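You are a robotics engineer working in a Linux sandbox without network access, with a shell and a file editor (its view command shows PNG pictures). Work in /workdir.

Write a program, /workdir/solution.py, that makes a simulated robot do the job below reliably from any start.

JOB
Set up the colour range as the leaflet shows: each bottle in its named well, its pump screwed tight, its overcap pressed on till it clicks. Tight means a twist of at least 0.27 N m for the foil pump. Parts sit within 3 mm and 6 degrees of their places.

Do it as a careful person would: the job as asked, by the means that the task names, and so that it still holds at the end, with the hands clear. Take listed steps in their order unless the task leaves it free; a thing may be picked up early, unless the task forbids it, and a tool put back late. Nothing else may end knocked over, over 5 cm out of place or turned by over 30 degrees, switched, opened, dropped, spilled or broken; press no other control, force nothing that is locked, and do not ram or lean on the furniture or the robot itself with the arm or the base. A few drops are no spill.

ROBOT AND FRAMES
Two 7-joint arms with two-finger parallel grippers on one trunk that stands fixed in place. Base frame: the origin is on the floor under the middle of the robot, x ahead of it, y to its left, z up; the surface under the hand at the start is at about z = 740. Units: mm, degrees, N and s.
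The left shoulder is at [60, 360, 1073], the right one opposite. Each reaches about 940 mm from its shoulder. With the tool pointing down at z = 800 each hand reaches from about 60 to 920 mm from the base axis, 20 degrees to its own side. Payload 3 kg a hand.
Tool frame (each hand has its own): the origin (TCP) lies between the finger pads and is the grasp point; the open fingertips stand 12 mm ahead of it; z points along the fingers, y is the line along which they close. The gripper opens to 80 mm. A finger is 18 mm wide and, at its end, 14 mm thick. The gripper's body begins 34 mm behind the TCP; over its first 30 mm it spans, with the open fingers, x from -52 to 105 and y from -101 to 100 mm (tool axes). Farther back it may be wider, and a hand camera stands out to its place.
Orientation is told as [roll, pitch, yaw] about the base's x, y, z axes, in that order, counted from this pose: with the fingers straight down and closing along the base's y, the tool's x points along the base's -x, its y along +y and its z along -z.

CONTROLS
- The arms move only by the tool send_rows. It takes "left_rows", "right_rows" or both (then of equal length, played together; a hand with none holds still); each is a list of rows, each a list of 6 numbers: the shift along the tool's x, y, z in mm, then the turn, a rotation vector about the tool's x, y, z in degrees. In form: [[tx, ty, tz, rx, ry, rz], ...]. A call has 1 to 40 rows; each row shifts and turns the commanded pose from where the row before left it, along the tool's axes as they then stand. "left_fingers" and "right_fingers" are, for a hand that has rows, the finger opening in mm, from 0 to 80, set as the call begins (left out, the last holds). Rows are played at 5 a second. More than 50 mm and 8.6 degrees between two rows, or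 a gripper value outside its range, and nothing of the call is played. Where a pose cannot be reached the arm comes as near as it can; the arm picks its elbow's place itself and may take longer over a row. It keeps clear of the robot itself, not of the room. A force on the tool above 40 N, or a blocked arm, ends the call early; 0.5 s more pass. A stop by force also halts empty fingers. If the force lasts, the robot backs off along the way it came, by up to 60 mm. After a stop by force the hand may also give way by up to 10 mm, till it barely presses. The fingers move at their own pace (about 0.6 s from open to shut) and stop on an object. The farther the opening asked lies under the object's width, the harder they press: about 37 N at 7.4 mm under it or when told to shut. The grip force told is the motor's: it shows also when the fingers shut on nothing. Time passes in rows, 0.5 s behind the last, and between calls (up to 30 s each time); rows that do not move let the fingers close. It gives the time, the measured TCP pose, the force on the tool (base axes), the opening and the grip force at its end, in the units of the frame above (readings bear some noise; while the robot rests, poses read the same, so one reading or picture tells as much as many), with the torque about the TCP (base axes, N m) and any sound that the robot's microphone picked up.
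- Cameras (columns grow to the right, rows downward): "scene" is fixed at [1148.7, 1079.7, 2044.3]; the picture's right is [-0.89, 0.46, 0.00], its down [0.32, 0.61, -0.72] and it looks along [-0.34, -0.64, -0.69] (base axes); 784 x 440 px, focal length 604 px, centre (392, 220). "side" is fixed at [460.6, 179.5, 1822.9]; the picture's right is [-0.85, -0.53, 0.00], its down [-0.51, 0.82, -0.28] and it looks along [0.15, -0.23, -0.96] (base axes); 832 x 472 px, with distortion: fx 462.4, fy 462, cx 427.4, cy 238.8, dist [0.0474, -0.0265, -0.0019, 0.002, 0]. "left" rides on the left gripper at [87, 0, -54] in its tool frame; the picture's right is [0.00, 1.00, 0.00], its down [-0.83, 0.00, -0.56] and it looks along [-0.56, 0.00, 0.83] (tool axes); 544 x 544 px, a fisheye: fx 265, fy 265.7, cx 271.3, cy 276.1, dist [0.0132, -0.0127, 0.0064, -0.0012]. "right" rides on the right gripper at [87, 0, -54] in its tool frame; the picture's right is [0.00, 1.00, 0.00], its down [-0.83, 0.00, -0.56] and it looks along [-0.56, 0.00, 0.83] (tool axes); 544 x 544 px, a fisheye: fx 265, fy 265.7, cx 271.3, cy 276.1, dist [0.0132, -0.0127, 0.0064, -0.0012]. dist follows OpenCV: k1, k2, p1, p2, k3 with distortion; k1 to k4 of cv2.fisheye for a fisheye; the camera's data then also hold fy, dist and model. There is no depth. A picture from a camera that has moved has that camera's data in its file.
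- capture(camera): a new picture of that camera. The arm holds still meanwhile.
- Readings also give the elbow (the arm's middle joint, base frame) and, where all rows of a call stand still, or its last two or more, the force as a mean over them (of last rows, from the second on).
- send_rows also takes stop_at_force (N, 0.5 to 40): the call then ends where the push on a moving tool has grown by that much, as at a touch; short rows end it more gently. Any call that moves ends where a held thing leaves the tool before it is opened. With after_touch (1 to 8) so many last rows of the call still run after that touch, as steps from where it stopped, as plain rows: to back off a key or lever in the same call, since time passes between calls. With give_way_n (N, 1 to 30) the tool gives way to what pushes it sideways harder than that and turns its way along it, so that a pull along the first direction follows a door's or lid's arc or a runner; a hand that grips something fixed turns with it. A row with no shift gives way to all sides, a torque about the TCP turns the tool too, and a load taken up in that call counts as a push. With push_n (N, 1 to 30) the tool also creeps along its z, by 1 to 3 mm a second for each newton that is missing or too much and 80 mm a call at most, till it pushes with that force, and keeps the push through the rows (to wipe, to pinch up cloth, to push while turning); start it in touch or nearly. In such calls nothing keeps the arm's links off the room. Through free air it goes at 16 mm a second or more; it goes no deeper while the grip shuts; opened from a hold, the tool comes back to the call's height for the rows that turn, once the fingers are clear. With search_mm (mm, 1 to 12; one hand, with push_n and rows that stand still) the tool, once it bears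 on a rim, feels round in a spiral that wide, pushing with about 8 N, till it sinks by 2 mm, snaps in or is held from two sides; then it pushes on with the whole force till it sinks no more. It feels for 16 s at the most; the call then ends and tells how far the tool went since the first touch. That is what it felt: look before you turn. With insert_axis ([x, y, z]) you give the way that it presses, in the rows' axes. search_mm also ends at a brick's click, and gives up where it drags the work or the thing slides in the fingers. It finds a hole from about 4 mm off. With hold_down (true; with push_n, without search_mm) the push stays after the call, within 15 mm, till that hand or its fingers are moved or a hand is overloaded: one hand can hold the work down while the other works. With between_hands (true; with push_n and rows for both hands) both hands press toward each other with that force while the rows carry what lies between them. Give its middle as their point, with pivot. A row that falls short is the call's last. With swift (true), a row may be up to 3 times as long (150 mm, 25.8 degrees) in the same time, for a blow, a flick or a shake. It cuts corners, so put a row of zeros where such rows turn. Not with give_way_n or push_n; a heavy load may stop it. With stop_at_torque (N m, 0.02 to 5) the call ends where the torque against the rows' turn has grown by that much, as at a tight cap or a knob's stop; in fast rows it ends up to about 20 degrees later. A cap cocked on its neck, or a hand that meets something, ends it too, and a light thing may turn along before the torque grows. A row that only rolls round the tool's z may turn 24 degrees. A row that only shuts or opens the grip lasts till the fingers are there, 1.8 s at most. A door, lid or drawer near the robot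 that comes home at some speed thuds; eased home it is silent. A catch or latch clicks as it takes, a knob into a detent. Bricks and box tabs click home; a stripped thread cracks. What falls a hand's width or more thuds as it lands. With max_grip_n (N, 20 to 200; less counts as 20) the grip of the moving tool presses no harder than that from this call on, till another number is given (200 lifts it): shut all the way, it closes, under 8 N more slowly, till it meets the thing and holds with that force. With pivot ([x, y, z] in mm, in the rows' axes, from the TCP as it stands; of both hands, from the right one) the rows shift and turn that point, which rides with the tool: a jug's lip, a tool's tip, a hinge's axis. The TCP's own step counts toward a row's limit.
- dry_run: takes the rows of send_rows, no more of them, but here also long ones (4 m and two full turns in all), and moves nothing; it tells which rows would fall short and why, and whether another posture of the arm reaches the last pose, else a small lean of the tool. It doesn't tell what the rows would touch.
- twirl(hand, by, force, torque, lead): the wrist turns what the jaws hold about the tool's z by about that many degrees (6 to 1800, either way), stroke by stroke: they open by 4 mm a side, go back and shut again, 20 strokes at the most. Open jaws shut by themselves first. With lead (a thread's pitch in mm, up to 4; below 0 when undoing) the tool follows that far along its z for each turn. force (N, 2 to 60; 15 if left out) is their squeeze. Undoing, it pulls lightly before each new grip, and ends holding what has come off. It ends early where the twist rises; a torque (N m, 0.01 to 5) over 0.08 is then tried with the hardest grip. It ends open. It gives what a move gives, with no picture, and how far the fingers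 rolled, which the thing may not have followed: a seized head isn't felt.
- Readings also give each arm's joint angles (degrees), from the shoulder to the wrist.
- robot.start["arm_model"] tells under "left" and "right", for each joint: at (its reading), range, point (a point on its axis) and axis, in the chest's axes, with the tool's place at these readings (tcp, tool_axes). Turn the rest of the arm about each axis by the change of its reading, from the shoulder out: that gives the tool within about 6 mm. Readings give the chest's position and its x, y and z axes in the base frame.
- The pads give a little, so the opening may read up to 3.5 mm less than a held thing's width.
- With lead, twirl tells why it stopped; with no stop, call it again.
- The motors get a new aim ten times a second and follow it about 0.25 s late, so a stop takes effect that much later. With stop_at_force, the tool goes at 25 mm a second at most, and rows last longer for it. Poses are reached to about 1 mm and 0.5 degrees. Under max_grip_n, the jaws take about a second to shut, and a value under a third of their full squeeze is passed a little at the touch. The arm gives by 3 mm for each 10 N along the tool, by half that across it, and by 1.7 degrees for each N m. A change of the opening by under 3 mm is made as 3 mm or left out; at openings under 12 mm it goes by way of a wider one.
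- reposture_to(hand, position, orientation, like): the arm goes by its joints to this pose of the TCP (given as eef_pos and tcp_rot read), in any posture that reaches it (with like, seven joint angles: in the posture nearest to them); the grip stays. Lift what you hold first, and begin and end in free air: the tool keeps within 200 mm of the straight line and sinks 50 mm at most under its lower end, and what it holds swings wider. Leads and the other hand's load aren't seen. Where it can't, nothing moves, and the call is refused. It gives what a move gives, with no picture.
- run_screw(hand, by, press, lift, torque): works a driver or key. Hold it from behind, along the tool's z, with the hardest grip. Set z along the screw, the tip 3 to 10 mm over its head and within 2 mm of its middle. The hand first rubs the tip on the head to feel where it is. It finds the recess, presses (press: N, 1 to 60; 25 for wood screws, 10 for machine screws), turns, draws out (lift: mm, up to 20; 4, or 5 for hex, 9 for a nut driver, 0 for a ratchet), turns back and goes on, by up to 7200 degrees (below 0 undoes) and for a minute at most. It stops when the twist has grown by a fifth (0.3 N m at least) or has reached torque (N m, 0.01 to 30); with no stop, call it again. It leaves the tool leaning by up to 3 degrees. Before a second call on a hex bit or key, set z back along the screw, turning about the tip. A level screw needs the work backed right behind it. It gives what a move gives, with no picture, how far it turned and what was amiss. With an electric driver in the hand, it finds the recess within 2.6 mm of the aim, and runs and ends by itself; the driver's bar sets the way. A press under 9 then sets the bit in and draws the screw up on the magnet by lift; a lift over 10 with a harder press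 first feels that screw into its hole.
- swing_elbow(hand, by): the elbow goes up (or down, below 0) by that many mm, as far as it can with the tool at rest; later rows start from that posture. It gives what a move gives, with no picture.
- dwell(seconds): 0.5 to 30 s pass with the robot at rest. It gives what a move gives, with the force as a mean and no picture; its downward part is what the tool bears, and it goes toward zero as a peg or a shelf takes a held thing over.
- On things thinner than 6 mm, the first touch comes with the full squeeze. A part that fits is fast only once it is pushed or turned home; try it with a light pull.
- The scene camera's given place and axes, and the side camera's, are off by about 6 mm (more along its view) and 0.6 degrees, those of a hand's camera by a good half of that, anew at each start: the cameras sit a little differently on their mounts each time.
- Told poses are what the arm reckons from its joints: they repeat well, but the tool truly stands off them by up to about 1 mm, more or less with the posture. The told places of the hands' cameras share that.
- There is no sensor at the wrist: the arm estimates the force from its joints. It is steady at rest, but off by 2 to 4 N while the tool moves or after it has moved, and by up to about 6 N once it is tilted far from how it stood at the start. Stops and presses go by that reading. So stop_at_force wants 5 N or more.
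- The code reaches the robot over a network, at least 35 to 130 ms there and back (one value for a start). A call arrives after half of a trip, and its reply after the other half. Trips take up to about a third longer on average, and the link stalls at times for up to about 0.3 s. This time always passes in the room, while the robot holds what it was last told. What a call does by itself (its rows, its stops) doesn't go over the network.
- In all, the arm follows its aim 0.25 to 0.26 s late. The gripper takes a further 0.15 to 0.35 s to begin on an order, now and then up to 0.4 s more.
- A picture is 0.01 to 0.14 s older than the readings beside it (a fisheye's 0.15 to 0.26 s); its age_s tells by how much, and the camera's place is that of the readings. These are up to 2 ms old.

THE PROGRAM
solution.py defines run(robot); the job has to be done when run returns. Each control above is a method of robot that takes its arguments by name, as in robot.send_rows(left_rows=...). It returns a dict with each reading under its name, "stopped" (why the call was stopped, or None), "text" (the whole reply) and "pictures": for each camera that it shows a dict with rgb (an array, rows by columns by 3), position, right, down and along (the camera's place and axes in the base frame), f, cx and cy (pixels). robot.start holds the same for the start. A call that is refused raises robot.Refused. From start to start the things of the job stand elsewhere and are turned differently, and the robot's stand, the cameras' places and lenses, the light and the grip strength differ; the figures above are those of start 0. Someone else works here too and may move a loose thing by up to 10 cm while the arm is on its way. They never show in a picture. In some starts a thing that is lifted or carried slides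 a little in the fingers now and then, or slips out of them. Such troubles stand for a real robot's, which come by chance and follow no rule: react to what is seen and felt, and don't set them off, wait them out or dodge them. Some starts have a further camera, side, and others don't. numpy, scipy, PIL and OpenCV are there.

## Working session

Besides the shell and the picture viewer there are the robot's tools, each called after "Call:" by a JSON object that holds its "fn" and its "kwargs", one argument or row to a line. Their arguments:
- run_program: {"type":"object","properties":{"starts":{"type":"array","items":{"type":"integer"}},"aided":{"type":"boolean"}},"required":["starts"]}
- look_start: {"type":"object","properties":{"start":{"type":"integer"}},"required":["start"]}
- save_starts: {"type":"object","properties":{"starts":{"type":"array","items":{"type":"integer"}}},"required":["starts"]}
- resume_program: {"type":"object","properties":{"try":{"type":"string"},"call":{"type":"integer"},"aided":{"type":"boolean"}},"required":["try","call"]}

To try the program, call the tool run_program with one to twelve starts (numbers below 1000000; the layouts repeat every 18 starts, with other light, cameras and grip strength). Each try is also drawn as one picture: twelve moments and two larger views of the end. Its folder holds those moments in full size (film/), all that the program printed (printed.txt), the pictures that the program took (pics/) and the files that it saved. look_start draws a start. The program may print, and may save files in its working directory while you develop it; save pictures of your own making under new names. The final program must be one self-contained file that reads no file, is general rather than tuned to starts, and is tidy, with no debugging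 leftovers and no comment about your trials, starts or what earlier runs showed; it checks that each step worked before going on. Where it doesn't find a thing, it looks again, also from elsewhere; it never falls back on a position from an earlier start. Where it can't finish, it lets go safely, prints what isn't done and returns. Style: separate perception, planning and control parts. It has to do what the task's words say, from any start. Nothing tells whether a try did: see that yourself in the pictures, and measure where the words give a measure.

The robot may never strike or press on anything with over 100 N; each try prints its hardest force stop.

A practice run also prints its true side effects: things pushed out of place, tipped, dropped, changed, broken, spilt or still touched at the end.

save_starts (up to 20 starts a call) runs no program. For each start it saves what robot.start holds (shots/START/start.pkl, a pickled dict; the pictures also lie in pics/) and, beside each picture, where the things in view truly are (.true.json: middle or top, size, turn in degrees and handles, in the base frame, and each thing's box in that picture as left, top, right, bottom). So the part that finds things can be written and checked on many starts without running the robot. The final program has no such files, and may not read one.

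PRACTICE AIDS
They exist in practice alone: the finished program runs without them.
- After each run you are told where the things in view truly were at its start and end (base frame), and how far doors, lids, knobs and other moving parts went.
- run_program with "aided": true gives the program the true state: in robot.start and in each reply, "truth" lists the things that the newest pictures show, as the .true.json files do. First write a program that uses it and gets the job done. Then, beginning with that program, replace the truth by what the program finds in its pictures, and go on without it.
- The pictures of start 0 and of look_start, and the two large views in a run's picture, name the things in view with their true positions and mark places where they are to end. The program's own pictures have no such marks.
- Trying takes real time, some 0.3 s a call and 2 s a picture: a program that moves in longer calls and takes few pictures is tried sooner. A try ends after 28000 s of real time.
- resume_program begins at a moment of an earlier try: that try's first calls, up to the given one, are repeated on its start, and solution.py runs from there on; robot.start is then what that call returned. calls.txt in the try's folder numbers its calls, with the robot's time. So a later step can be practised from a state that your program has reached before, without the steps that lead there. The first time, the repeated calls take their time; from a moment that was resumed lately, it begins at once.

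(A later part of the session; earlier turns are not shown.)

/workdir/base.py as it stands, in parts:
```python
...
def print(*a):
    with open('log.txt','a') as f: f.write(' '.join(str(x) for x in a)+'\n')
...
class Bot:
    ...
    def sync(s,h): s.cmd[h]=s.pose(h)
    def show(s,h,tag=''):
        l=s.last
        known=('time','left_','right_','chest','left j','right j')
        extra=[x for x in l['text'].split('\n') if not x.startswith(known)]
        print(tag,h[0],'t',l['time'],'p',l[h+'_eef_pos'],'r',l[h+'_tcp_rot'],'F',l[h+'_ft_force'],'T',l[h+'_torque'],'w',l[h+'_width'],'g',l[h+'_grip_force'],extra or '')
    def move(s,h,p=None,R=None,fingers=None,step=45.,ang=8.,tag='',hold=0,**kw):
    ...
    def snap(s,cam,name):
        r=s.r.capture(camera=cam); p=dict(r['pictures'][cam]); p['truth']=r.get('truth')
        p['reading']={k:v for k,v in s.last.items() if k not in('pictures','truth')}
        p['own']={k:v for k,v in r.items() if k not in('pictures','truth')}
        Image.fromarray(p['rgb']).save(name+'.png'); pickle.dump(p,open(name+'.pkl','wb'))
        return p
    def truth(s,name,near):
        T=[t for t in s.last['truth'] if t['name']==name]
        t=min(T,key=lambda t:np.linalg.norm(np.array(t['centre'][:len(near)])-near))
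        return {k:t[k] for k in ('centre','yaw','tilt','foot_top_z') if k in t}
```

```bash
cd /workdir && cut -c1-230 runs/009_start7/log.txt
```

```text
 r t 47.1 p [603.4, 99.0, 897.0] r [0.0, 0.1, 0.1] F [-2.5, -0.6, -0.9] T [0.14, -0.24, -0.11] w 33.5 g 0.1 
 r t 51.8 p [603.1, 98.9, 889.2] r [0.1, 0.0, 150.1] F [-1.6, 0.8, 0.6] T [0.0, -0.29, 0.09] w 33.5 g 0.1 
      pump [604.0, 98.0, 835.0] -87.0 0 bottle [604.0, 98.0, 820.0] -12.0 0 rel 75.0
 r t 53.2 p [603.1, 98.9, 889.2] r [0.1, 0.0, 150.1] F [-1.7, 0.8, 0.6] T [0.0, -0.3, 0.09] w 33.5 g 0.1 
grip r t 55.1 p [603.1, 99.0, 889.2] r [0.1, 0.0, 150.1] F [-1.6, 0.9, 0.6] T [0.02, -0.29, 0.09] w 26.4 g 43.4 
      pump [604.0, 98.0, 835.0] -87.0 0 bottle [604.0, 98.0, 820.0] -12.0 0 rel 75.0
 r t 57.3 p [605.1, 100.5, 888.1] r [-0.2, -0.2, 102.1] F [-3.7, -2.4, 28.0] T [-0.23, 0.14, 0.11] w 26.5 g 43.2 
      pump [606.0, 100.0, 834.0] -135.0 1 bottle [605.0, 100.0, 820.0] -14.0 1 rel 121.0
 r t 59.4 p [606.1, 100.2, 887.4] r [-0.3, -0.8, 53.9] F [-1.2, -1.9, 31.1] T [-0.26, 0.18, 0.11] w 26.4 g 43.1 
      pump [606.0, 100.0, 834.0] 176.0 1 bottle [606.0, 99.0, 820.0] -14.0 1 rel 170.0
 r t 61.6 p [606.3, 100.0, 887.0] r [-0.2, -1.0, 6.1] F [-2.1, -2.3, 28.7] T [-0.29, -0.06, -0.02] w 26.4 g 43.2 
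      pump [606.0, 100.0, 834.0] 129.0 1 bottle [606.0, 99.0, 820.0] -15.0 1 rel 216.0
 r t 63.7 p [605.9, 99.8, 886.3] r [0.1, -0.7, -41.8] F [-1.6, -1.6, 29.2] T [-0.39, 0.13, -0.02] w 26.4 g 42.7 
      pump [606.0, 99.0, 833.0] 81.0 1 bottle [606.0, 99.0, 820.0] -16.0 1 rel 263.0
 r t 65.9 p [605.5, 100.0, 885.7] r [0.4, 0.3, -89.9] F [-2.6, 0.0, 27.7] T [-0.38, -0.09, 0.14] w 26.5 g 42.7 
      pump [606.0, 100.0, 833.0] 33.0 1 bottle [606.0, 100.0, 820.0] -16.0 1 rel 311.0
 r t 69.1 p [606.2, 99.6, 886.1] r [0.3, 0.1, -89.9] F [0.0, 1.1, 2.5] T [-0.02, -0.13, 0.12] w 36.5 g 0.1 
      pump [606.0, 98.0, 833.0] 33.0 0 bottle [606.0, 98.0, 820.0] -16.0 0 rel 311.0
 r t 69.8 p [602.6, 97.9, 878.3] r [0.2, -0.1, -90.0] F [-3.0, -0.5, 2.6] T [0.15, -0.35, -0.07] w 36.5 g 0.1 
 r t 73.7 p [603.6, 98.4, 884.9] r [0.1, -0.2, 150.0] F [-1.7, 0.3, 1.3] T [0.11, -0.3, -0.06] w 36.5 g 0.1 
grip r t 75.7 p [603.4, 98.2, 885.0] r [0.4, -0.3, 149.7] F [-1.2, 0.0, 0.6] T [0.09, -0.1, -0.03] w 26.6 g 43.1 
      pump [606.0, 98.0, 834.0] 88.0 1 bottle [606.0, 98.0, 821.0] -10.0 1 rel 262.0
 r t 77.8 p [605.5, 100.2, 883.6] r [0.1, 0.0, 101.8] F [-2.2, -1.6, 27.3] T [-0.08, 0.29, -0.13] w 26.5 g 42.9 
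      pump [606.0, 99.0, 833.0] 40.0 0 bottle [606.0, 99.0, 820.0] -12.0 0 rel 308.0
 r t 80.0 p [606.2, 100.2, 883.1] r [-0.2, -0.4, 53.9] F [-4.2, -0.4, 28.2] T [-0.25, -0.15, -0.07] w 26.5 g 43.0 
      pump [606.0, 99.0, 832.0] -8.0 0 bottle [606.0, 99.0, 820.0] -13.0 0 rel 355.0
 r t 82.1 p [606.6, 99.5, 882.6] r [0.0, -0.6, 5.7] F [-1.6, -0.1, 27.5] T [-0.48, -0.03, 0.01] w 26.5 g 42.7 
      pump [606.0, 99.0, 832.0] -56.0 0 bottle [606.0, 99.0, 820.0] -15.0 0 rel 41.0
 r t 84.3 p [606.9, 98.5, 881.9] r [-0.3, -0.4, -42.3] F [-2.8, -2.0, 28.4] T [-0.42, 0.11, -0.03] w 26.5 g 42.7 
      pump [606.0, 99.0, 832.0] -104.0 0 bottle [606.0, 99.0, 820.0] -15.0 0 rel 89.0
 r t 86.4 p [605.6, 99.3, 881.8] r [-0.1, -0.5, -90.3] F [-4.3, -2.7, 28.7] T [-0.36, 0.36, 0.08] w 26.5 g 43.1 
      pump [606.0, 100.0, 831.0] -152.0 1 bottle [606.0, 100.0, 820.0] -16.0 1 rel 136.0
 r t 89.1 p [605.5, 99.2, 882.4] r [-0.2, -0.5, -90.3] F [-2.3, 0.1, -0.8] T [0.0, -0.03, 0.01] w 36.5 g 0.0 
      pump [606.0, 99.0, 832.0] -152.0 0 bottle [606.0, 99.0, 820.0] -16.0 0 rel 136.0
 r t 89.8 p [602.5, 97.2, 876.9] r [0.0, -0.3, -90.3] F [-0.5, 0.5, 4.3] T [-0.14, -0.1, -0.09] w 36.5 g 0.0 
 r t 93.8 p [603.4, 97.4, 881.4] r [0.5, 0.0, 149.8] F [-2.4, -0.6, 0.6] T [0.06, -0.28, -0.04] w 36.5 g 0.2 
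grip r t 95.7 p [603.4, 97.4, 881.4] r [0.5, 0.0, 149.3] F [-2.8, 0.0, 0.2] T [-0.02, -0.28, -0.04] w 26.9 g 42.7 
      pump [605.0, 98.0, 833.0] 38.0 1 bottle [605.0, 98.0, 821.0] -9.0 1 rel 313.0
 r t 97.9 p [605.6, 99.7, 879.8] r [0.0, 0.0, 101.5] F [-4.2, -2.2, 27.8] T [-0.17, 0.08, -0.09] w 26.9 g 43.5 
      pump [606.0, 99.0, 832.0] -9.0 0 bottle [606.0, 99.0, 820.0] -12.0 0 rel 357.0
 r t 100.0 p [605.8, 99.7, 879.3] r [-0.2, -0.3, 53.4] F [-3.5, -1.8, 28.1] T [-0.33, 0.04, -0.05] w 26.9 g 42.7 
      pump [606.0, 99.0, 832.0] -57.0 0 bottle [606.0, 99.0, 820.0] -13.0 0 rel 44.0
 r t 102.2 p [606.2, 99.2, 878.9] r [0.2, -0.4, 5.4] F [-0.5, -1.0, 27.1] T [-0.24, -0.04, 0.06] w 26.8 g 42.8 
      pump [606.0, 99.0, 832.0] -105.0 0 bottle [606.0, 99.0, 820.0] -14.0 0 rel 91.0
 r t 104.3 p [606.1, 98.8, 878.4] r [0.3, -0.3, -42.6] F [-2.5, -2.1, 27.1] T [-0.41, -0.04, 0.08] w 26.8 g 42.5 
      pump [606.0, 99.0, 831.0] -152.0 0 bottle [606.0, 99.0, 820.0] -15.0 0 rel 137.0
 r t 106.5 p [606.2, 98.5, 877.9] r [0.0, 0.1, -90.3] F [-3.4, 0.4, 27.4] T [-0.5, -0.04, 0.21] w 26.8 g 42.8 
      pump [607.0, 99.0, 831.0] 160.0 0 bottle [606.0, 99.0, 820.0] -16.0 0 rel 184.0
 r t 109.2 p [606.0, 98.4, 878.3] r [0.0, 0.0, -90.3] F [-0.9, -0.6, -0.8] T [-0.01, -0.2, -0.02] w 35.8 g 0.0 
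      pump [606.0, 99.0, 831.0] 160.0 0 bottle [606.0, 99.0, 820.0] -16.0 0 rel 184.0
 r t 110.0 p [601.5, 97.6, 876.4] r [0.0, 0.1, -90.4] F [-0.5, 0.3, 4.4] T [0.08, -0.15, 0.03] w 35.8 g 0.0 
 r t 114.0 p [603.5, 98.2, 881.3] r [0.4, 0.1, 149.8] F [-2.1, 0.0, -0.1] T [0.06, -0.16, -0.12] w 35.8 g 0.0 
grip r t 116.0 p [603.5, 98.2, 881.4] r [0.4, 0.2, 149.8] F [-2.0, 0.1, 0.0] T [0.06, -0.16, -0.11] w 27.1 g 43.3 
      pump [605.0, 98.0, 833.0] -7.0 1 bottle [605.0, 99.0, 821.0] -9.0 1 rel 358.0
 r t 118.1 p [605.5, 100.5, 880.1] r [0.0, 0.2, 101.7] F [-0.4, -3.3, 26.9] T [-0.06, 0.41, -0.05] w 27.1 g 42.9 
      pump [606.0, 100.0, 832.0] -55.0 0 bottle [606.0, 100.0, 820.0] -13.0 0 rel 42.0
 r t 120.3 p [606.5, 100.4, 879.6] r [-0.1, 0.0, 53.6] F [-3.6, -0.3, 27.4] T [-0.3, -0.08, -0.02] w 27.1 g 43.3 
      pump [607.0, 100.0, 832.0] -103.0 0 bottle [607.0, 100.0, 820.0] -13.0 0 rel 90.0
 r t 122.4 p [606.4, 100.3, 879.1] r [-0.4, -0.2, 5.6] F [-3.2, -2.1, 27.3] T [-0.27, -0.1, -0.03] w 27.1 g 43.2 
      pump [607.0, 100.0, 831.0] -151.0 0 bottle [606.0, 100.0, 820.0] -14.0 0 rel 137.0
 r t 124.6 p [606.3, 99.7, 878.6] r [0.0, -0.3, -42.1] F [-2.5, -0.1, 27.2] T [-0.61, 0.09, 0.05] w 27.1 g 43.0 
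      pump [607.0, 100.0, 831.0] 161.0 0 bottle [606.0, 100.0, 820.0] -15.0 0 rel 184.0
 r t 126.7 p [606.3, 99.7, 878.2] r [0.2, -0.2, -90.3] F [-1.0, -1.9, 29.5] T [-0.05, 0.21, -0.05] w 27.1 g 42.7 
      pump [607.0, 100.0, 830.0] 113.0 0 bottle [607.0, 100.0, 820.0] -16.0 0 rel 231.0
 r t 129.4 p [606.1, 99.5, 878.7] r [0.2, -0.2, -90.3] F [-0.7, 1.2, 1.1] T [0.11, -0.11, -0.08] w 36.1 g 0.0 
      pump [606.0, 99.0, 831.0] 112.0 0 bottle [606.0, 99.0, 820.0] -16.0 0 rel 232.0
 r t 130.1 p [602.3, 97.4, 876.0] r [0.0, -0.2, -90.4] F [-0.7, 1.0, 4.2] T [-0.1, -0.19, -0.04] w 36.1 g 0.0 
 r t 134.0 p [603.6, 97.4, 879.8] r [0.4, -0.1, 149.7] F [-2.2, 0.4, -0.3] T [0.01, -0.2, 0.1] w 36.1 g 0.1 
grip r t 136.0 p [603.7, 97.3, 881.3] r [0.4, -0.1, 149.7] F [-1.7, 0.1, 0.8] T [0.02, -0.06, 0.02] w 26.7 g 43.1 
      pump [605.0, 98.0, 831.0] 145.0 1 bottle [605.0, 98.0, 821.0] 16.0 1 rel 231.0
 r t 138.9 p [604.7, 99.4, 880.4] r [0.7, -0.1, 101.7] F [-6.5, -2.0, 27.2] T [-0.3, 0.36, 0.03] w 26.7 g 43.2 
      pump [606.0, 99.0, 830.0] 97.0 1 bottle [606.0, 99.0, 820.0] -16.0 1 rel 247.0
 r t 142.3 p [604.4, 100.7, 880.3] r [0.6, 0.0, 53.9] F [-5.7, -1.5, 27.1] T [0.18, 0.4, 0.01] w 26.7 g 43.2 
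      pump [605.0, 100.0, 830.0] 50.0 1 bottle [605.0, 99.0, 820.0] -64.0 1 rel 246.0
 r t 145.2 p [605.9, 101.1, 880.7] r [0.5, -0.1, 6.0] F [-4.4, -0.3, 27.9] T [0.3, -0.09, 0.03] w 26.7 g 43.1 
      pump [606.0, 100.0, 830.0] 2.0 1 bottle [606.0, 100.0, 820.0] -111.0 1 rel 247.0
 r t 148.6 p [607.0, 100.1, 880.4] r [0.6, -0.2, -42.4] F [-4.9, 1.2, 28.8] T [-0.26, -0.29, -0.01] w 26.7 g 42.7 
      pump [607.0, 100.0, 830.0] -47.0 1 bottle [607.0, 100.0, 820.0] -159.0 1 rel 248.0
 r t 152.3 p [606.6, 99.1, 880.6] r [0.7, 0.1, -90.3] F [-1.1, -0.7, 28.1] T [-0.37, -0.08, 0.01] w 26.7 g 42.8 
      pump [607.0, 100.0, 830.0] -95.0 1 bottle [607.0, 100.0, 820.0] 155.0 1 rel 250.0
 r t 155.0 p [606.7, 99.1, 881.1] r [0.7, 0.1, -90.3] F [-0.6, -0.3, 1.0] T [0.08, 0.05, -0.04] w 36.7 g 0.1 
      pump [606.0, 100.0, 831.0] -95.0 0 bottle [606.0, 100.0, 820.0] 155.0 0 rel 250.0
 r t 155.7 p [602.3, 97.3, 875.8] r [-0.3, 0.0, -90.3] F [-0.6, -0.9, 6.2] T [0.16, -0.13, 0.0] w 36.7 g 0.0 
 r t 159.6 p [603.6, 97.5, 880.1] r [0.2, -0.4, 149.9] F [-1.7, 0.2, 2.0] T [0.04, -0.37, -0.15] w 36.7 g 0.1 
grip r t 161.6 p [603.6, 97.5, 880.1] r [0.2, -0.4, 149.9] F [-1.7, 0.2, 2.0] T [0.04, -0.36, -0.14] w 26.4 g 43.2 
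      pump [606.0, 98.0, 831.0] -76.0 1 bottle [606.0, 98.0, 821.0] 174.0 1 rel 250.0
 r t 165.3 p [605.4, 99.9, 879.2] r [-0.6, -0.5, 101.7] F [-3.2, 0.8, 27.7] T [-0.08, -0.09, -0.17] w 26.3 g 42.6 
      pump [607.0, 99.0, 830.0] -123.0 1 bottle [607.0, 99.0, 820.0] 126.0 0 rel 249.0
 r t 168.7 p [606.2, 99.7, 879.3] r [-0.3, -0.9, 53.7] F [-3.2, 0.6, 26.6] T [0.02, -0.3, -0.08] w 26.3 g 43.1 
      pump [607.0, 99.0, 830.0] -171.0 0 bottle [607.0, 99.0, 820.0] 78.0 0 rel 249.0
 r t 172.4 p [607.1, 99.1, 879.1] r [0.3, -0.6, 5.7] F [0.7, 0.1, 27.3] T [-0.41, 0.0, -0.09] w 26.3 g 42.8 
      pump [607.0, 99.0, 830.0] 141.0 0 bottle [607.0, 99.0, 820.0] 30.0 0 rel 249.0
 r t 176.2 p [606.6, 98.4, 878.9] r [0.7, -0.1, -42.2] F [-0.2, 0.2, 27.6] T [-0.52, -0.19, -0.1] w 26.3 g 42.8 
      pump [607.0, 99.0, 830.0] 93.0 0 bottle [607.0, 99.0, 820.0] -18.0 0 rel 249.0
 r t 179.1 p [606.1, 98.7, 878.8] r [0.2, 0.2, -90.5] F [-3.3, -1.6, 29.1] T [-0.31, -0.01, -0.1] w 26.3 g 43.2 
      pump [607.0, 100.0, 830.0] 44.0 0 bottle [607.0, 100.0, 820.0] -66.0 0 rel 250.0
 r t 181.8 p [606.3, 98.7, 879.3] r [0.1, 0.0, -90.5] F [-1.2, -0.4, 0.3] T [0.18, -0.17, 0.09] w 36.3 g 0.1 
      pump [606.0, 100.0, 831.0] 44.0 0 bottle [606.0, 100.0, 820.0] -66.0 0 rel 250.0
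 r t 182.6 p [601.7, 97.6, 875.9] r [0.2, 0.1, -90.5] F [-0.1, 1.0, 5.4] T [0.1, -0.15, -0.1] w 36.3 g 0.3 
```

```bash
cd /workdir && tail -45 runs/009_start7/calls.txt | head -20 && cat > ex8.py <<'EOF'
def run(robot):
    b=Bot(robot); W=np.array([604,98.5])
    def st():
        p=b.truth('foil pump',W); q=b.truth('display bottle',W); print('      pump',p['centre'],p['yaw'],p['tilt'],'bottle',q['centre'],q['yaw'],q['tilt'],'rel',(q['yaw']-p['yaw'])%360); return p['centre'][2]
    b.last=robot.send_rows(right_rows=[[0,0,-20,0,0,0]]+[[0]*6]*4,right_fingers=40); b.sync('right')
    for tilt in (0,2,3,4,5):
      b.move('right',[*W,895],[0,0,100],hold=3); b.move('right',[*W,885],hold=3); b.move('right',fingers=0,hold=4,tag='grip'); st()
      b.move('right',[*W,880],hold=3,tag='press'); st()
      T=Rot.from_euler('y',-tilt,degrees=True).as_matrix(); foot=np.array([*W,762.])
      p,R=b.cmd['right']; b.move('right',foot+T@(p-foot),T@R,step=3,hold=3,tag='tilt %d'%tilt); st()
      for tq in (0.1,0.2,0.3,0.4):
        p,R=b.cmd['right']
        b.last=robot.send_rows(right_rows=[[0,0,0,0,0,3]]*12,stop_at_torque=tq); b.show('right','tq %.1f'%tq); st()
        if not b.last['stopped']: break
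      b.last=robot.send_rows(right_rows=[[0,0,-5,0,0,0]]+[[0]*6]*4); b.show('right','up')
      b.last=robot.send_rows(right_rows=[[0]*6]*5,right_fingers=40);b.sync('right'); st()
EOF
cat base.py ex8.py > solution.py
```

```text
47 84.3 s send_rows
48 86.4 s send_rows
49 89.1 s send_rows
50 89.8 s send_rows
51 92.4 s send_rows
52 93.8 s send_rows
53 95.7 s send_rows
54 97.9 s send_rows
55 100.0 s send_rows
56 102.2 s send_rows
57 104.3 s send_rows
58 106.5 s send_rows
59 109.2 s send_rows
60 110.0 s send_rows
61 112.7 s send_rows
62 114.0 s send_rows
63 116.0 s send_rows
64 118.1 s send_rows
65 120.3 s send_rows
66 122.4 s send_rows
```

Call:
{"fn": "resume_program", "kwargs": {
  "try": "009_start7",
  "call": 91,
  "aided": true
}}

```text
start 7: the program ran to its end; ended at 273 s after 48 calls; force stops 0; side effects: none; picture: runs/010_start7/film.png
truly, at the start (base frame, mm): display bottle middle [478.0, 131.0, 812.0], turned -11.0 degrees; display bottle middle [699.0, 346.0, 812.0], turned -84.0 degrees; display bottle middle [504.0, 276.0, 812.0], turned 12.0 degrees; display bottle middle [481.0, 68.0, 812.0], turned -154.0 degrees; display bottle middle [547.0, 397.0, 812.0], turned 66.0 degrees; foil pump middle [487.0, -226.0, 829.0], turned -90.0 degrees; pump overcap middle [425.0, 87.0, 761.0], turned 25.0 degrees; foil pump middle [487.0, -276.0, 829.0], turned -90.0 degrees; pump overcap middle [691.0, 135.0, 761.0], turned -172.0 degrees; foil pump middle [487.0, -326.0, 829.0], turned -90.0 degrees; pump overcap middle [645.0, 197.0, 761.0], turned -85.0 degrees; foil pump middle [487.0, -376.0, 829.0], turned -90.0 degrees; pump overcap middle [447.0, 9.0, 761.0], turned -64.0 degrees; foil pump middle [487.0, -426.0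, 829.0], turned -90.0 degrees; pump overcap middle [474.0, -117.0, 761.0], turned 27.0 degrees; second foil pump head middle [487.0, -276.0, 901.0], slid to -0.0 (shut 0.0, open 5.0)
truly, at the end (base frame, mm): display bottle middle [607.0, 99.0, 820.0], turned 77.0 degrees; display bottle middle [699.0, 346.0, 812.0], turned -84.0 degrees; display bottle middle [504.0, 276.0, 812.0], turned 12.0 degrees; display bottle middle [481.0, 68.0, 812.0], turned -154.0 degrees; display bottle middle [547.0, 397.0, 812.0], turned 66.0 degrees; foil pump middle [607.0, 99.0, 831.0], turned -173.0 degrees; pump overcap middle [425.0, 87.0, 761.0], turned 25.0 degrees; foil pump middle [486.0, -282.0, 829.0], turned -86.0 degrees; pump overcap middle [691.0, 135.0, 761.0], turned -172.0 degrees; foil pump middle [487.0, -326.0, 829.0], turned -90.0 degrees; pump overcap middle [645.0, 197.0, 761.0], turned -85.0 degrees; foil pump middle [487.0, -376.0, 829.0], turned -90.0 degrees; pump overcap middle [447.0, 9.0, 761.0], turned -64.0 degrees; foil pump middle [487.0, -426.0, 829.0], turned -90.0 degrees; pump overcap middle [474.0, -117.0, 761.0], turned 27.0 degrees; first foil pump head middle [607.0, 99.0, 903.0], slid to -0.0 (shut 0.0, open 5.0)
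truly, parts that move: second foil pump head slides from 0 (shut) to 5 (open) mm: -0 at the start, -0 to -0 on the way, -0 at the end; first foil pump head slides from 0 (shut) to 5 (open) mm: -0 at the start, -0 to 0.8 on the way, -0 at the end
```

```bash
cd /workdir && cut -c1-260 runs/010_start7/log.txt
```

```text
 r t 189.3 p [603.8, 98.8, 895.3] r [0.1, -0.3, 100.1] F [-1.2, 0.6, 1.2] T [-0.18, -0.02, -0.01] w 40.3 g 0.0 
 r t 190.6 p [603.9, 98.9, 885.4] r [0.1, -0.3, 100.1] F [-2.5, 0.5, 0.2] T [-0.06, -0.36, 0.09] w 40.3 g 0.1 
grip r t 192.6 p [603.9, 98.9, 885.4] r [0.1, -0.3, 100.1] F [-2.6, 0.5, 0.2] T [-0.06, -0.35, 0.11] w 26.1 g 42.9 
      pump [606.0, 99.0, 831.0] 61.0 1 bottle [606.0, 99.0, 821.0] -49.0 1 rel 250.0
press r t 193.9 p [604.4, 99.3, 885.1] r [0.2, -0.3, 100.1] F [-2.8, -0.3, 8.7] T [-0.11, -0.06, 0.18] w 26.1 g 43.3 
      pump [606.0, 99.0, 830.0] 61.0 1 bottle [606.0, 99.0, 820.0] -49.0 1 rel 250.0
tilt 0 r t 195.3 p [604.5, 99.5, 885.2] r [0.1, -0.3, 100.1] F [-2.6, -0.1, 8.6] T [-0.09, -0.09, 0.17] w 26.1 g 43.2 
      pump [606.0, 100.0, 830.0] 61.0 1 bottle [606.0, 100.0, 820.0] -49.0 1 rel 250.0
tq 0.1 r t 198.3 p [604.2, 99.5, 885.1] r [0.5, -0.2, 64.0] F [-2.3, 1.1, 5.8] T [0.14, 0.14, -0.14] w 26.1 g 42.9 
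      pump [605.0, 99.0, 830.0] 25.0 0 bottle [605.0, 99.0, 820.0] -85.0 0 rel 250.0
up r t 199.9 p [604.1, 99.4, 885.5] r [0.2, -0.1, 64.0] F [-2.1, 3.3, -2.0] T [-0.08, -0.2, -0.22] w 26.1 g 42.7 
      pump [606.0, 98.0, 831.0] 25.0 0 bottle [606.0, 98.0, 820.0] -85.0 0 rel 250.0
 r t 204.0 p [604.0, 98.5, 894.8] r [0.0, 0.0, 99.9] F [-2.2, 1.1, 1.5] T [-0.15, -0.18, -0.06] w 40.1 g 0.1 
 r t 205.3 p [603.9, 98.1, 884.9] r [0.0, 0.0, 99.9] F [-1.9, -0.3, 0.4] T [0.06, -0.17, -0.09] w 40.1 g 0.1 
grip r t 207.3 p [603.9, 98.1, 885.0] r [0.0, 0.0, 99.9] F [-2.0, -0.3, 0.5] T [0.07, -0.16, -0.1] w 25.9 g 42.8 
      pump [605.0, 98.0, 831.0] 25.0 1 bottle [605.0, 98.0, 821.0] -85.0 1 rel 250.0
press r t 208.6 p [604.4, 98.6, 884.6] r [0.1, 0.0, 99.9] F [-2.7, -0.6, 8.6] T [-0.09, 0.03, -0.05] w 25.9 g 43.0 
      pump [606.0, 99.0, 830.0] 25.0 1 bottle [606.0, 99.0, 820.0] -85.0 1 rel 250.0
tilt 2 r t 210.2 p [600.2, 98.9, 885.0] r [-1.8, 0.4, 99.9] F [-1.7, -1.1, 8.9] T [0.05, -0.04, -0.09] w 25.9 g 42.8 
      pump [603.0, 99.0, 831.0] 25.0 3 bottle [604.0, 99.0, 821.0] -85.0 3 rel 250.0
tq 0.1 r t 211.2 p [600.1, 98.7, 885.2] r [-1.8, 0.4, 97.6] F [-2.3, 0.4, 2.5] T [0.01, -0.3, 0.06] w 25.9 g 43.5 ['stopped in row 3 (right hand): the torque grew by the amount asked; the commanded pose is now the measured one']
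      pump [603.0, 98.0, 831.0] 23.0 3 bottle [604.0, 98.0, 821.0] -87.0 3 rel 250.0
tq 0.2 r t 214.1 p [600.1, 99.1, 885.3] r [-1.6, -0.8, 61.5] F [-0.3, 1.8, -0.4] T [-0.14, -0.09, -0.02] w 25.9 g 43.2 
      pump [603.0, 99.0, 831.0] -13.0 3 bottle [604.0, 99.0, 821.0] -123.0 3 rel 250.0
up r t 215.7 p [600.1, 99.0, 889.9] r [-1.6, -0.8, 61.6] F [-1.0, 1.8, 0.1] T [-0.3, -0.15, -0.03] w 25.9 g 42.7 
      pump [606.0, 98.0, 831.0] -13.0 0 bottle [606.0, 98.0, 820.0] -123.0 0 rel 250.0
 r t 219.8 p [604.2, 98.2, 894.6] r [0.0, 0.0, 99.7] F [-1.2, -0.1, -0.7] T [0.0, -0.16, -0.01] w 39.9 g 0.1 
 r t 221.1 p [603.7, 98.7, 884.9] r [0.0, 0.0, 99.7] F [-0.5, -0.3, -0.1] T [0.11, -0.12, -0.05] w 39.9 g 0.0 
grip r t 223.1 p [603.8, 98.7, 884.9] r [0.0, 0.0, 99.7] F [-0.5, -0.3, 0.0] T [0.12, -0.12, -0.06] w 26.2 g 42.8 
      pump [605.0, 98.0, 831.0] -13.0 1 bottle [605.0, 98.0, 821.0] -123.0 1 rel 250.0
press r t 224.4 p [604.1, 99.2, 884.6] r [0.1, 0.1, 99.7] F [-1.4, -1.3, 8.4] T [-0.01, 0.04, -0.05] w 26.2 g 42.9 
      pump [606.0, 99.0, 830.0] -13.0 1 bottle [606.0, 99.0, 820.0] -123.0 1 rel 250.0
tilt 3 r t 226.2 p [598.2, 99.5, 884.9] r [-2.7, 0.6, 99.6] F [-3.0, 0.8, 9.1] T [-0.06, -0.14, -0.1] w 26.2 g 42.9 
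      pump [602.0, 99.0, 831.0] -13.0 4 bottle [603.0, 99.0, 821.0] -123.0 3 rel 250.0
tq 0.1 r t 227.2 p [597.5, 98.9, 885.1] r [-3.0, 0.5, 97.6] F [-2.4, 0.0, 1.2] T [0.07, -0.23, -0.1] w 26.2 g 42.3 ['stopped in row 3 (right hand): the torque grew by the amount asked; the commanded pose is now the measured one']
      pump [602.0, 98.0, 831.0] -15.0 4 bottle [603.0, 98.0, 821.0] -125.0 4 rel 250.0
tq 0.2 r t 228.2 p [597.6, 99.0, 885.1] r [-3.1, 0.3, 94.5] F [-1.1, 0.0, 3.1] T [-0.09, -0.16, -0.04] w 26.2 g 42.6 ['stopped in row 3 (right hand): the torque grew by the amount asked; the commanded pose is now the measured one']
      pump [602.0, 98.0, 831.0] -18.0 4 bottle [603.0, 98.0, 821.0] -128.0 4 rel 250.0
tq 0.3 r t 231.6 p [597.6, 99.2, 885.2] r [-2.8, -1.7, 58.3] F [-2.3, 1.1, 0.3] T [0.18, -0.28, -0.02] w 26.2 g 43.1 
      pump [602.0, 98.0, 831.0] -54.0 4 bottle [603.0, 98.0, 821.0] -164.0 4 rel 250.0
up r t 233.1 p [597.7, 99.1, 890.6] r [-2.9, -1.6, 58.4] F [-0.9, -0.4, 0.2] T [-0.02, -0.16, 0.03] w 26.2 g 43.3 
      pump [606.0, 99.0, 831.0] -54.0 0 bottle [606.0, 99.0, 820.0] -165.0 0 rel 249.0
 r t 237.4 p [604.1, 98.7, 895.1] r [0.2, 0.1, 100.1] F [-1.1, -0.5, 0.8] T [0.05, -0.18, -0.07] w 40.2 g 0.2 
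 r t 238.8 p [603.5, 98.2, 884.6] r [0.2, 0.1, 100.1] F [0.4, -0.9, -1.4] T [0.17, 0.05, 0.03] w 40.2 g 0.1 
grip r t 240.8 p [603.5, 98.2, 884.7] r [0.2, 0.1, 100.1] F [0.4, -0.8, -1.2] T [0.17, 0.05, 0.01] w 26.4 g 42.7 
      pump [605.0, 99.0, 831.0] -54.0 1 bottle [605.0, 99.0, 821.0] -165.0 1 rel 249.0
press r t 242.1 p [604.0, 98.7, 884.4] r [0.3, 0.1, 100.1] F [-0.9, -1.2, 5.6] T [0.04, 0.12, 0.02] w 26.4 g 42.9 
      pump [606.0, 99.0, 831.0] -54.0 1 bottle [606.0, 99.0, 820.0] -165.0 1 rel 249.0
tilt 4 r t 243.8 p [595.9, 98.7, 884.8] r [-3.5, 0.7, 99.9] F [-1.6, -0.5, 7.7] T [-0.16, -0.03, -0.03] w 26.4 g 42.8 
      pump [601.0, 99.0, 831.0] -54.0 5 bottle [602.0, 99.0, 821.0] -165.0 5 rel 249.0
tq 0.1 r t 245.2 p [596.2, 97.7, 884.9] r [-3.6, 0.1, 92.8] F [-2.1, 0.0, -0.2] T [0.04, -0.27, -0.13] w 26.4 g 42.9 ['stopped in row 4 (right hand): the torque grew by the amount asked; the commanded pose is now the measured one']
      pump [601.0, 98.0, 832.0] -61.0 5 bottle [602.0, 98.0, 821.0] -172.0 5 rel 249.0
tq 0.2 r t 246.2 p [596.2, 97.9, 885.0] r [-3.5, 0.0, 90.0] F [-1.7, 1.8, 0.4] T [-0.23, -0.16, 0.01] w 26.4 g 43.1 ['stopped in row 3 (right hand): the torque grew by the amount asked; the commanded pose is now the measured one']
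      pump [601.0, 99.0, 832.0] -64.0 5 bottle [602.0, 99.0, 821.0] -175.0 5 rel 249.0
tq 0.3 r t 249.1 p [596.2, 98.2, 884.9] r [-2.7, -2.1, 54.4] F [0.3, 0.4, -1.2] T [0.01, -0.07, 0.09] w 26.4 g 43.2 
      pump [602.0, 99.0, 832.0] -100.0 4 bottle [602.0, 99.0, 821.0] 150.0 4 rel 250.0
up r t 250.7 p [596.4, 98.3, 889.8] r [-2.7, -2.1, 54.5] F [-1.1, 0.2, 0.2] T [0.06, -0.12, -0.05] w 26.4 g 43.4 
      pump [606.0, 98.0, 831.0] -100.0 1 bottle [606.0, 98.0, 821.0] 150.0 1 rel 250.0
 r t 255.0 p [603.6, 97.8, 895.3] r [-0.3, 0.0, 99.5] F [-0.5, 0.4, 0.7] T [0.14, -0.03, -0.04] w 40.4 g 0.1 
 r t 256.3 p [603.7, 97.7, 885.2] r [-0.3, 0.1, 99.5] F [-2.4, 0.8, 0.5] T [-0.02, -0.27, 0.03] w 40.4 g 0.0 
grip r t 258.3 p [603.7, 97.7, 885.3] r [-0.3, 0.1, 99.5] F [-2.4, 0.8, 0.6] T [-0.03, -0.25, 0.03] w 26.0 g 42.9 
      pump [605.0, 98.0, 831.0] -100.0 1 bottle [606.0, 98.0, 821.0] 150.0 1 rel 250.0
press r t 259.6 p [604.2, 98.2, 884.9] r [-0.2, 0.1, 99.5] F [-3.0, -0.5, 8.4] T [-0.11, -0.14, 0.05] w 26.0 g 43.7 
      pump [606.0, 99.0, 830.0] -100.0 1 bottle [606.0, 99.0, 820.0] 150.0 1 rel 250.0
tilt 5 r t 261.6 p [594.1, 99.2, 885.4] r [-5.0, 1.0, 99.7] F [-4.0, 0.5, 11.0] T [-0.11, -0.08, -0.03] w 26.0 g 42.7 
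      pump [600.0, 99.0, 831.0] -99.0 6 bottle [601.0, 99.0, 821.0] 150.0 6 rel 249.0
tq 0.1 r t 262.8 p [594.1, 98.8, 885.7] r [-5.1, 0.5, 94.3] F [-2.0, -0.7, 2.3] T [0.13, -0.21, -0.1] w 26.0 g 43.0 ['stopped in row 4 (right hand): the torque grew by the amount asked; the commanded pose is now the measured one']
      pump [600.0, 99.0, 832.0] -105.0 6 bottle [601.0, 99.0, 821.0] 145.0 6 rel 250.0
tq 0.2 r t 266.6 p [594.2, 99.0, 885.7] r [-4.4, -2.2, 65.4] F [-1.7, 0.9, -1.9] T [-0.05, -0.29, 0.03] w 26.0 g 42.5 ['stopped in row 11 (right hand): the torque grew by the amount asked; the commanded pose is now the measured one']
      pump [600.0, 99.0, 832.0] -134.0 6 bottle [601.0, 99.0, 821.0] 116.0 6 rel 250.0
tq 0.3 r t 269.6 p [594.0, 98.8, 886.1] r [-2.1, -4.6, 29.2] F [-2.3, 0.2, -0.2] T [-0.09, -0.26, 0.09] w 26.0 g 43.6 
      pump [600.0, 99.0, 832.0] -170.0 5 bottle [601.0, 99.0, 822.0] 80.0 5 rel 250.0
up r t 271.1 p [594.2, 98.7, 890.6] r [-2.1, -4.5, 29.3] F [-1.0, -0.9, 0.9] T [0.13, -0.16, -0.04] w 26.0 g 42.6 
      pump [607.0, 99.0, 831.0] -173.0 0 bottle [607.0, 99.0, 820.0] 77.0 0 rel 250.0
```

```bash
cd /workdir && cat > ex9.py <<'EOF'
def frame(z,x):
    z=np.array(z,float); z/=np.linalg.norm(z); x=np.array(x,float); x-=z*(x@z); x/=np.linalg.norm(x); return np.stack([x,np.cross(z,x),z],1)
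def run(robot):
    b=Bot(robot); W=np.array([605.5,98.5])
    def st():
        p=b.truth('foil pump',W); q=b.truth('display bottle',W); print('      pump',p['centre'],p['yaw'],p['tilt'],'bottle',q['centre'],q['yaw'],q['tilt'],'rel',(q['yaw']-p['yaw'])%360); return p['centre'][2]
    b.last=robot.send_rows(right_rows=[[0,0,-20,0,0,0]]+[[0]*6]*4,right_fingers=40); b.sync('right')
    b.move('right',[*W,905],[0,0,0],hold=3)
    b.move('left',[605,300,1050],[0,0,-90],fingers=60)
    t=np.radians(20); R=frame([0,-np.cos(t),-np.sin(t)],[0,0,-1])
    b.move('left',[605,190,980],R,hold=2); print(b.last['left_joint angles'])
    b.move('left',[605,170,870],R,hold=2)
    b.move('left',[*W,848],R,step=15,hold=3); print(b.last['left_joint angles']); b.snap('left','h0'); b.snap('scene','h1')
    b.move('left',fingers=0,hold=4); st()
    b.move('right',[*W,886],[0,0,20],hold=3); b.move('right',fingers=0,hold=4,tag='grip'); st()
    for i in range(25):
        b.last=robot.send_rows(right_rows=[[0,0,0,0,0,2]]+[[0]*6]*3); b.show('right'); b.show('left'); st()
EOF
cat base.py ex9.py > solution.py
```

```text
(no output)
```

Call:
{"fn": "resume_program", "kwargs": {
  "try": "009_start7",
  "call": 91,
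  "aided": true
}}

```text
start 7: the program ran to its end; ended at 242 s after 36 calls; force stops 0; side effects: range black is still touched; range pump is still touched; picture: runs/011_start7/film.png
truly, at the start (base frame, mm): display bottle middle [478.0, 131.0, 812.0], turned -11.0 degrees; display bottle middle [699.0, 346.0, 812.0], turned -84.0 degrees; display bottle middle [504.0, 276.0, 812.0], turned 12.0 degrees; display bottle middle [481.0, 68.0, 812.0], turned -154.0 degrees; display bottle middle [547.0, 397.0, 812.0], turned 66.0 degrees; foil pump middle [487.0, -226.0, 829.0], turned -90.0 degrees; pump overcap middle [425.0, 87.0, 761.0], turned 25.0 degrees; foil pump middle [487.0, -276.0, 829.0], turned -90.0 degrees; pump overcap middle [691.0, 135.0, 761.0], turned -172.0 degrees; foil pump middle [487.0, -326.0, 829.0], turned -90.0 degrees; pump overcap middle [645.0, 197.0, 761.0], turned -85.0 degrees; foil pump middle [487.0, -376.0, 829.0], turned -90.0 degrees; pump overcap middle [447.0, 9.0, 761.0], turned -64.0 degrees; foil pump middle [487.0, -426.0, 829.0], turned -90.0 degrees; pump overcap middle [474.0, -117.0, 761.0], turned 27.0 degrees; second foil pump head middle [487.0, -276.0, 901.0], slid to -0.0 (shut 0.0, open 5.0)
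truly, at the end (base frame, mm): display bottle middle [603.0, 100.0, 821.0], turned -49.0 degrees; display bottle middle [699.0, 346.0, 812.0], turned -84.0 degrees; display bottle middle [504.0, 276.0, 812.0], turned 12.0 degrees; display bottle middle [481.0, 68.0, 812.0], turned -154.0 degrees; display bottle middle [547.0, 397.0, 812.0], turned 66.0 degrees; foil pump middle [603.0, 100.0, 831.0], turned 55.0 degrees; pump overcap middle [425.0, 87.0, 761.0], turned 25.0 degrees; foil pump middle [486.0, -282.0, 829.0], turned -86.0 degrees; pump overcap middle [691.0, 135.0, 761.0], turned -172.0 degrees; foil pump middle [487.0, -326.0, 829.0], turned -90.0 degrees; pump overcap middle [645.0, 197.0, 761.0], turned -85.0 degrees; foil pump middle [487.0, -376.0, 829.0], turned -90.0 degrees; pump overcap middle [447.0, 9.0, 761.0], turned -64.0 degrees; foil pump middle [487.0, -426.0, 829.0], turned -90.0 degrees; pump overcap middle [474.0, -117.0, 761.0], turned 27.0 degrees; first foil pump head middle [603.0, 101.0, 903.0], slid to -0.0 (shut 0.0, open 5.0)
truly, parts that move: second foil pump head slides from 0 (shut) to 5 (open) mm: -0 at the start, -0 to -0 on the way, -0 at the end; first foil pump head slides from 0 (shut) to 5 (open) mm: 0 at the start, 0 to 0 on the way, -0 at the end
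```

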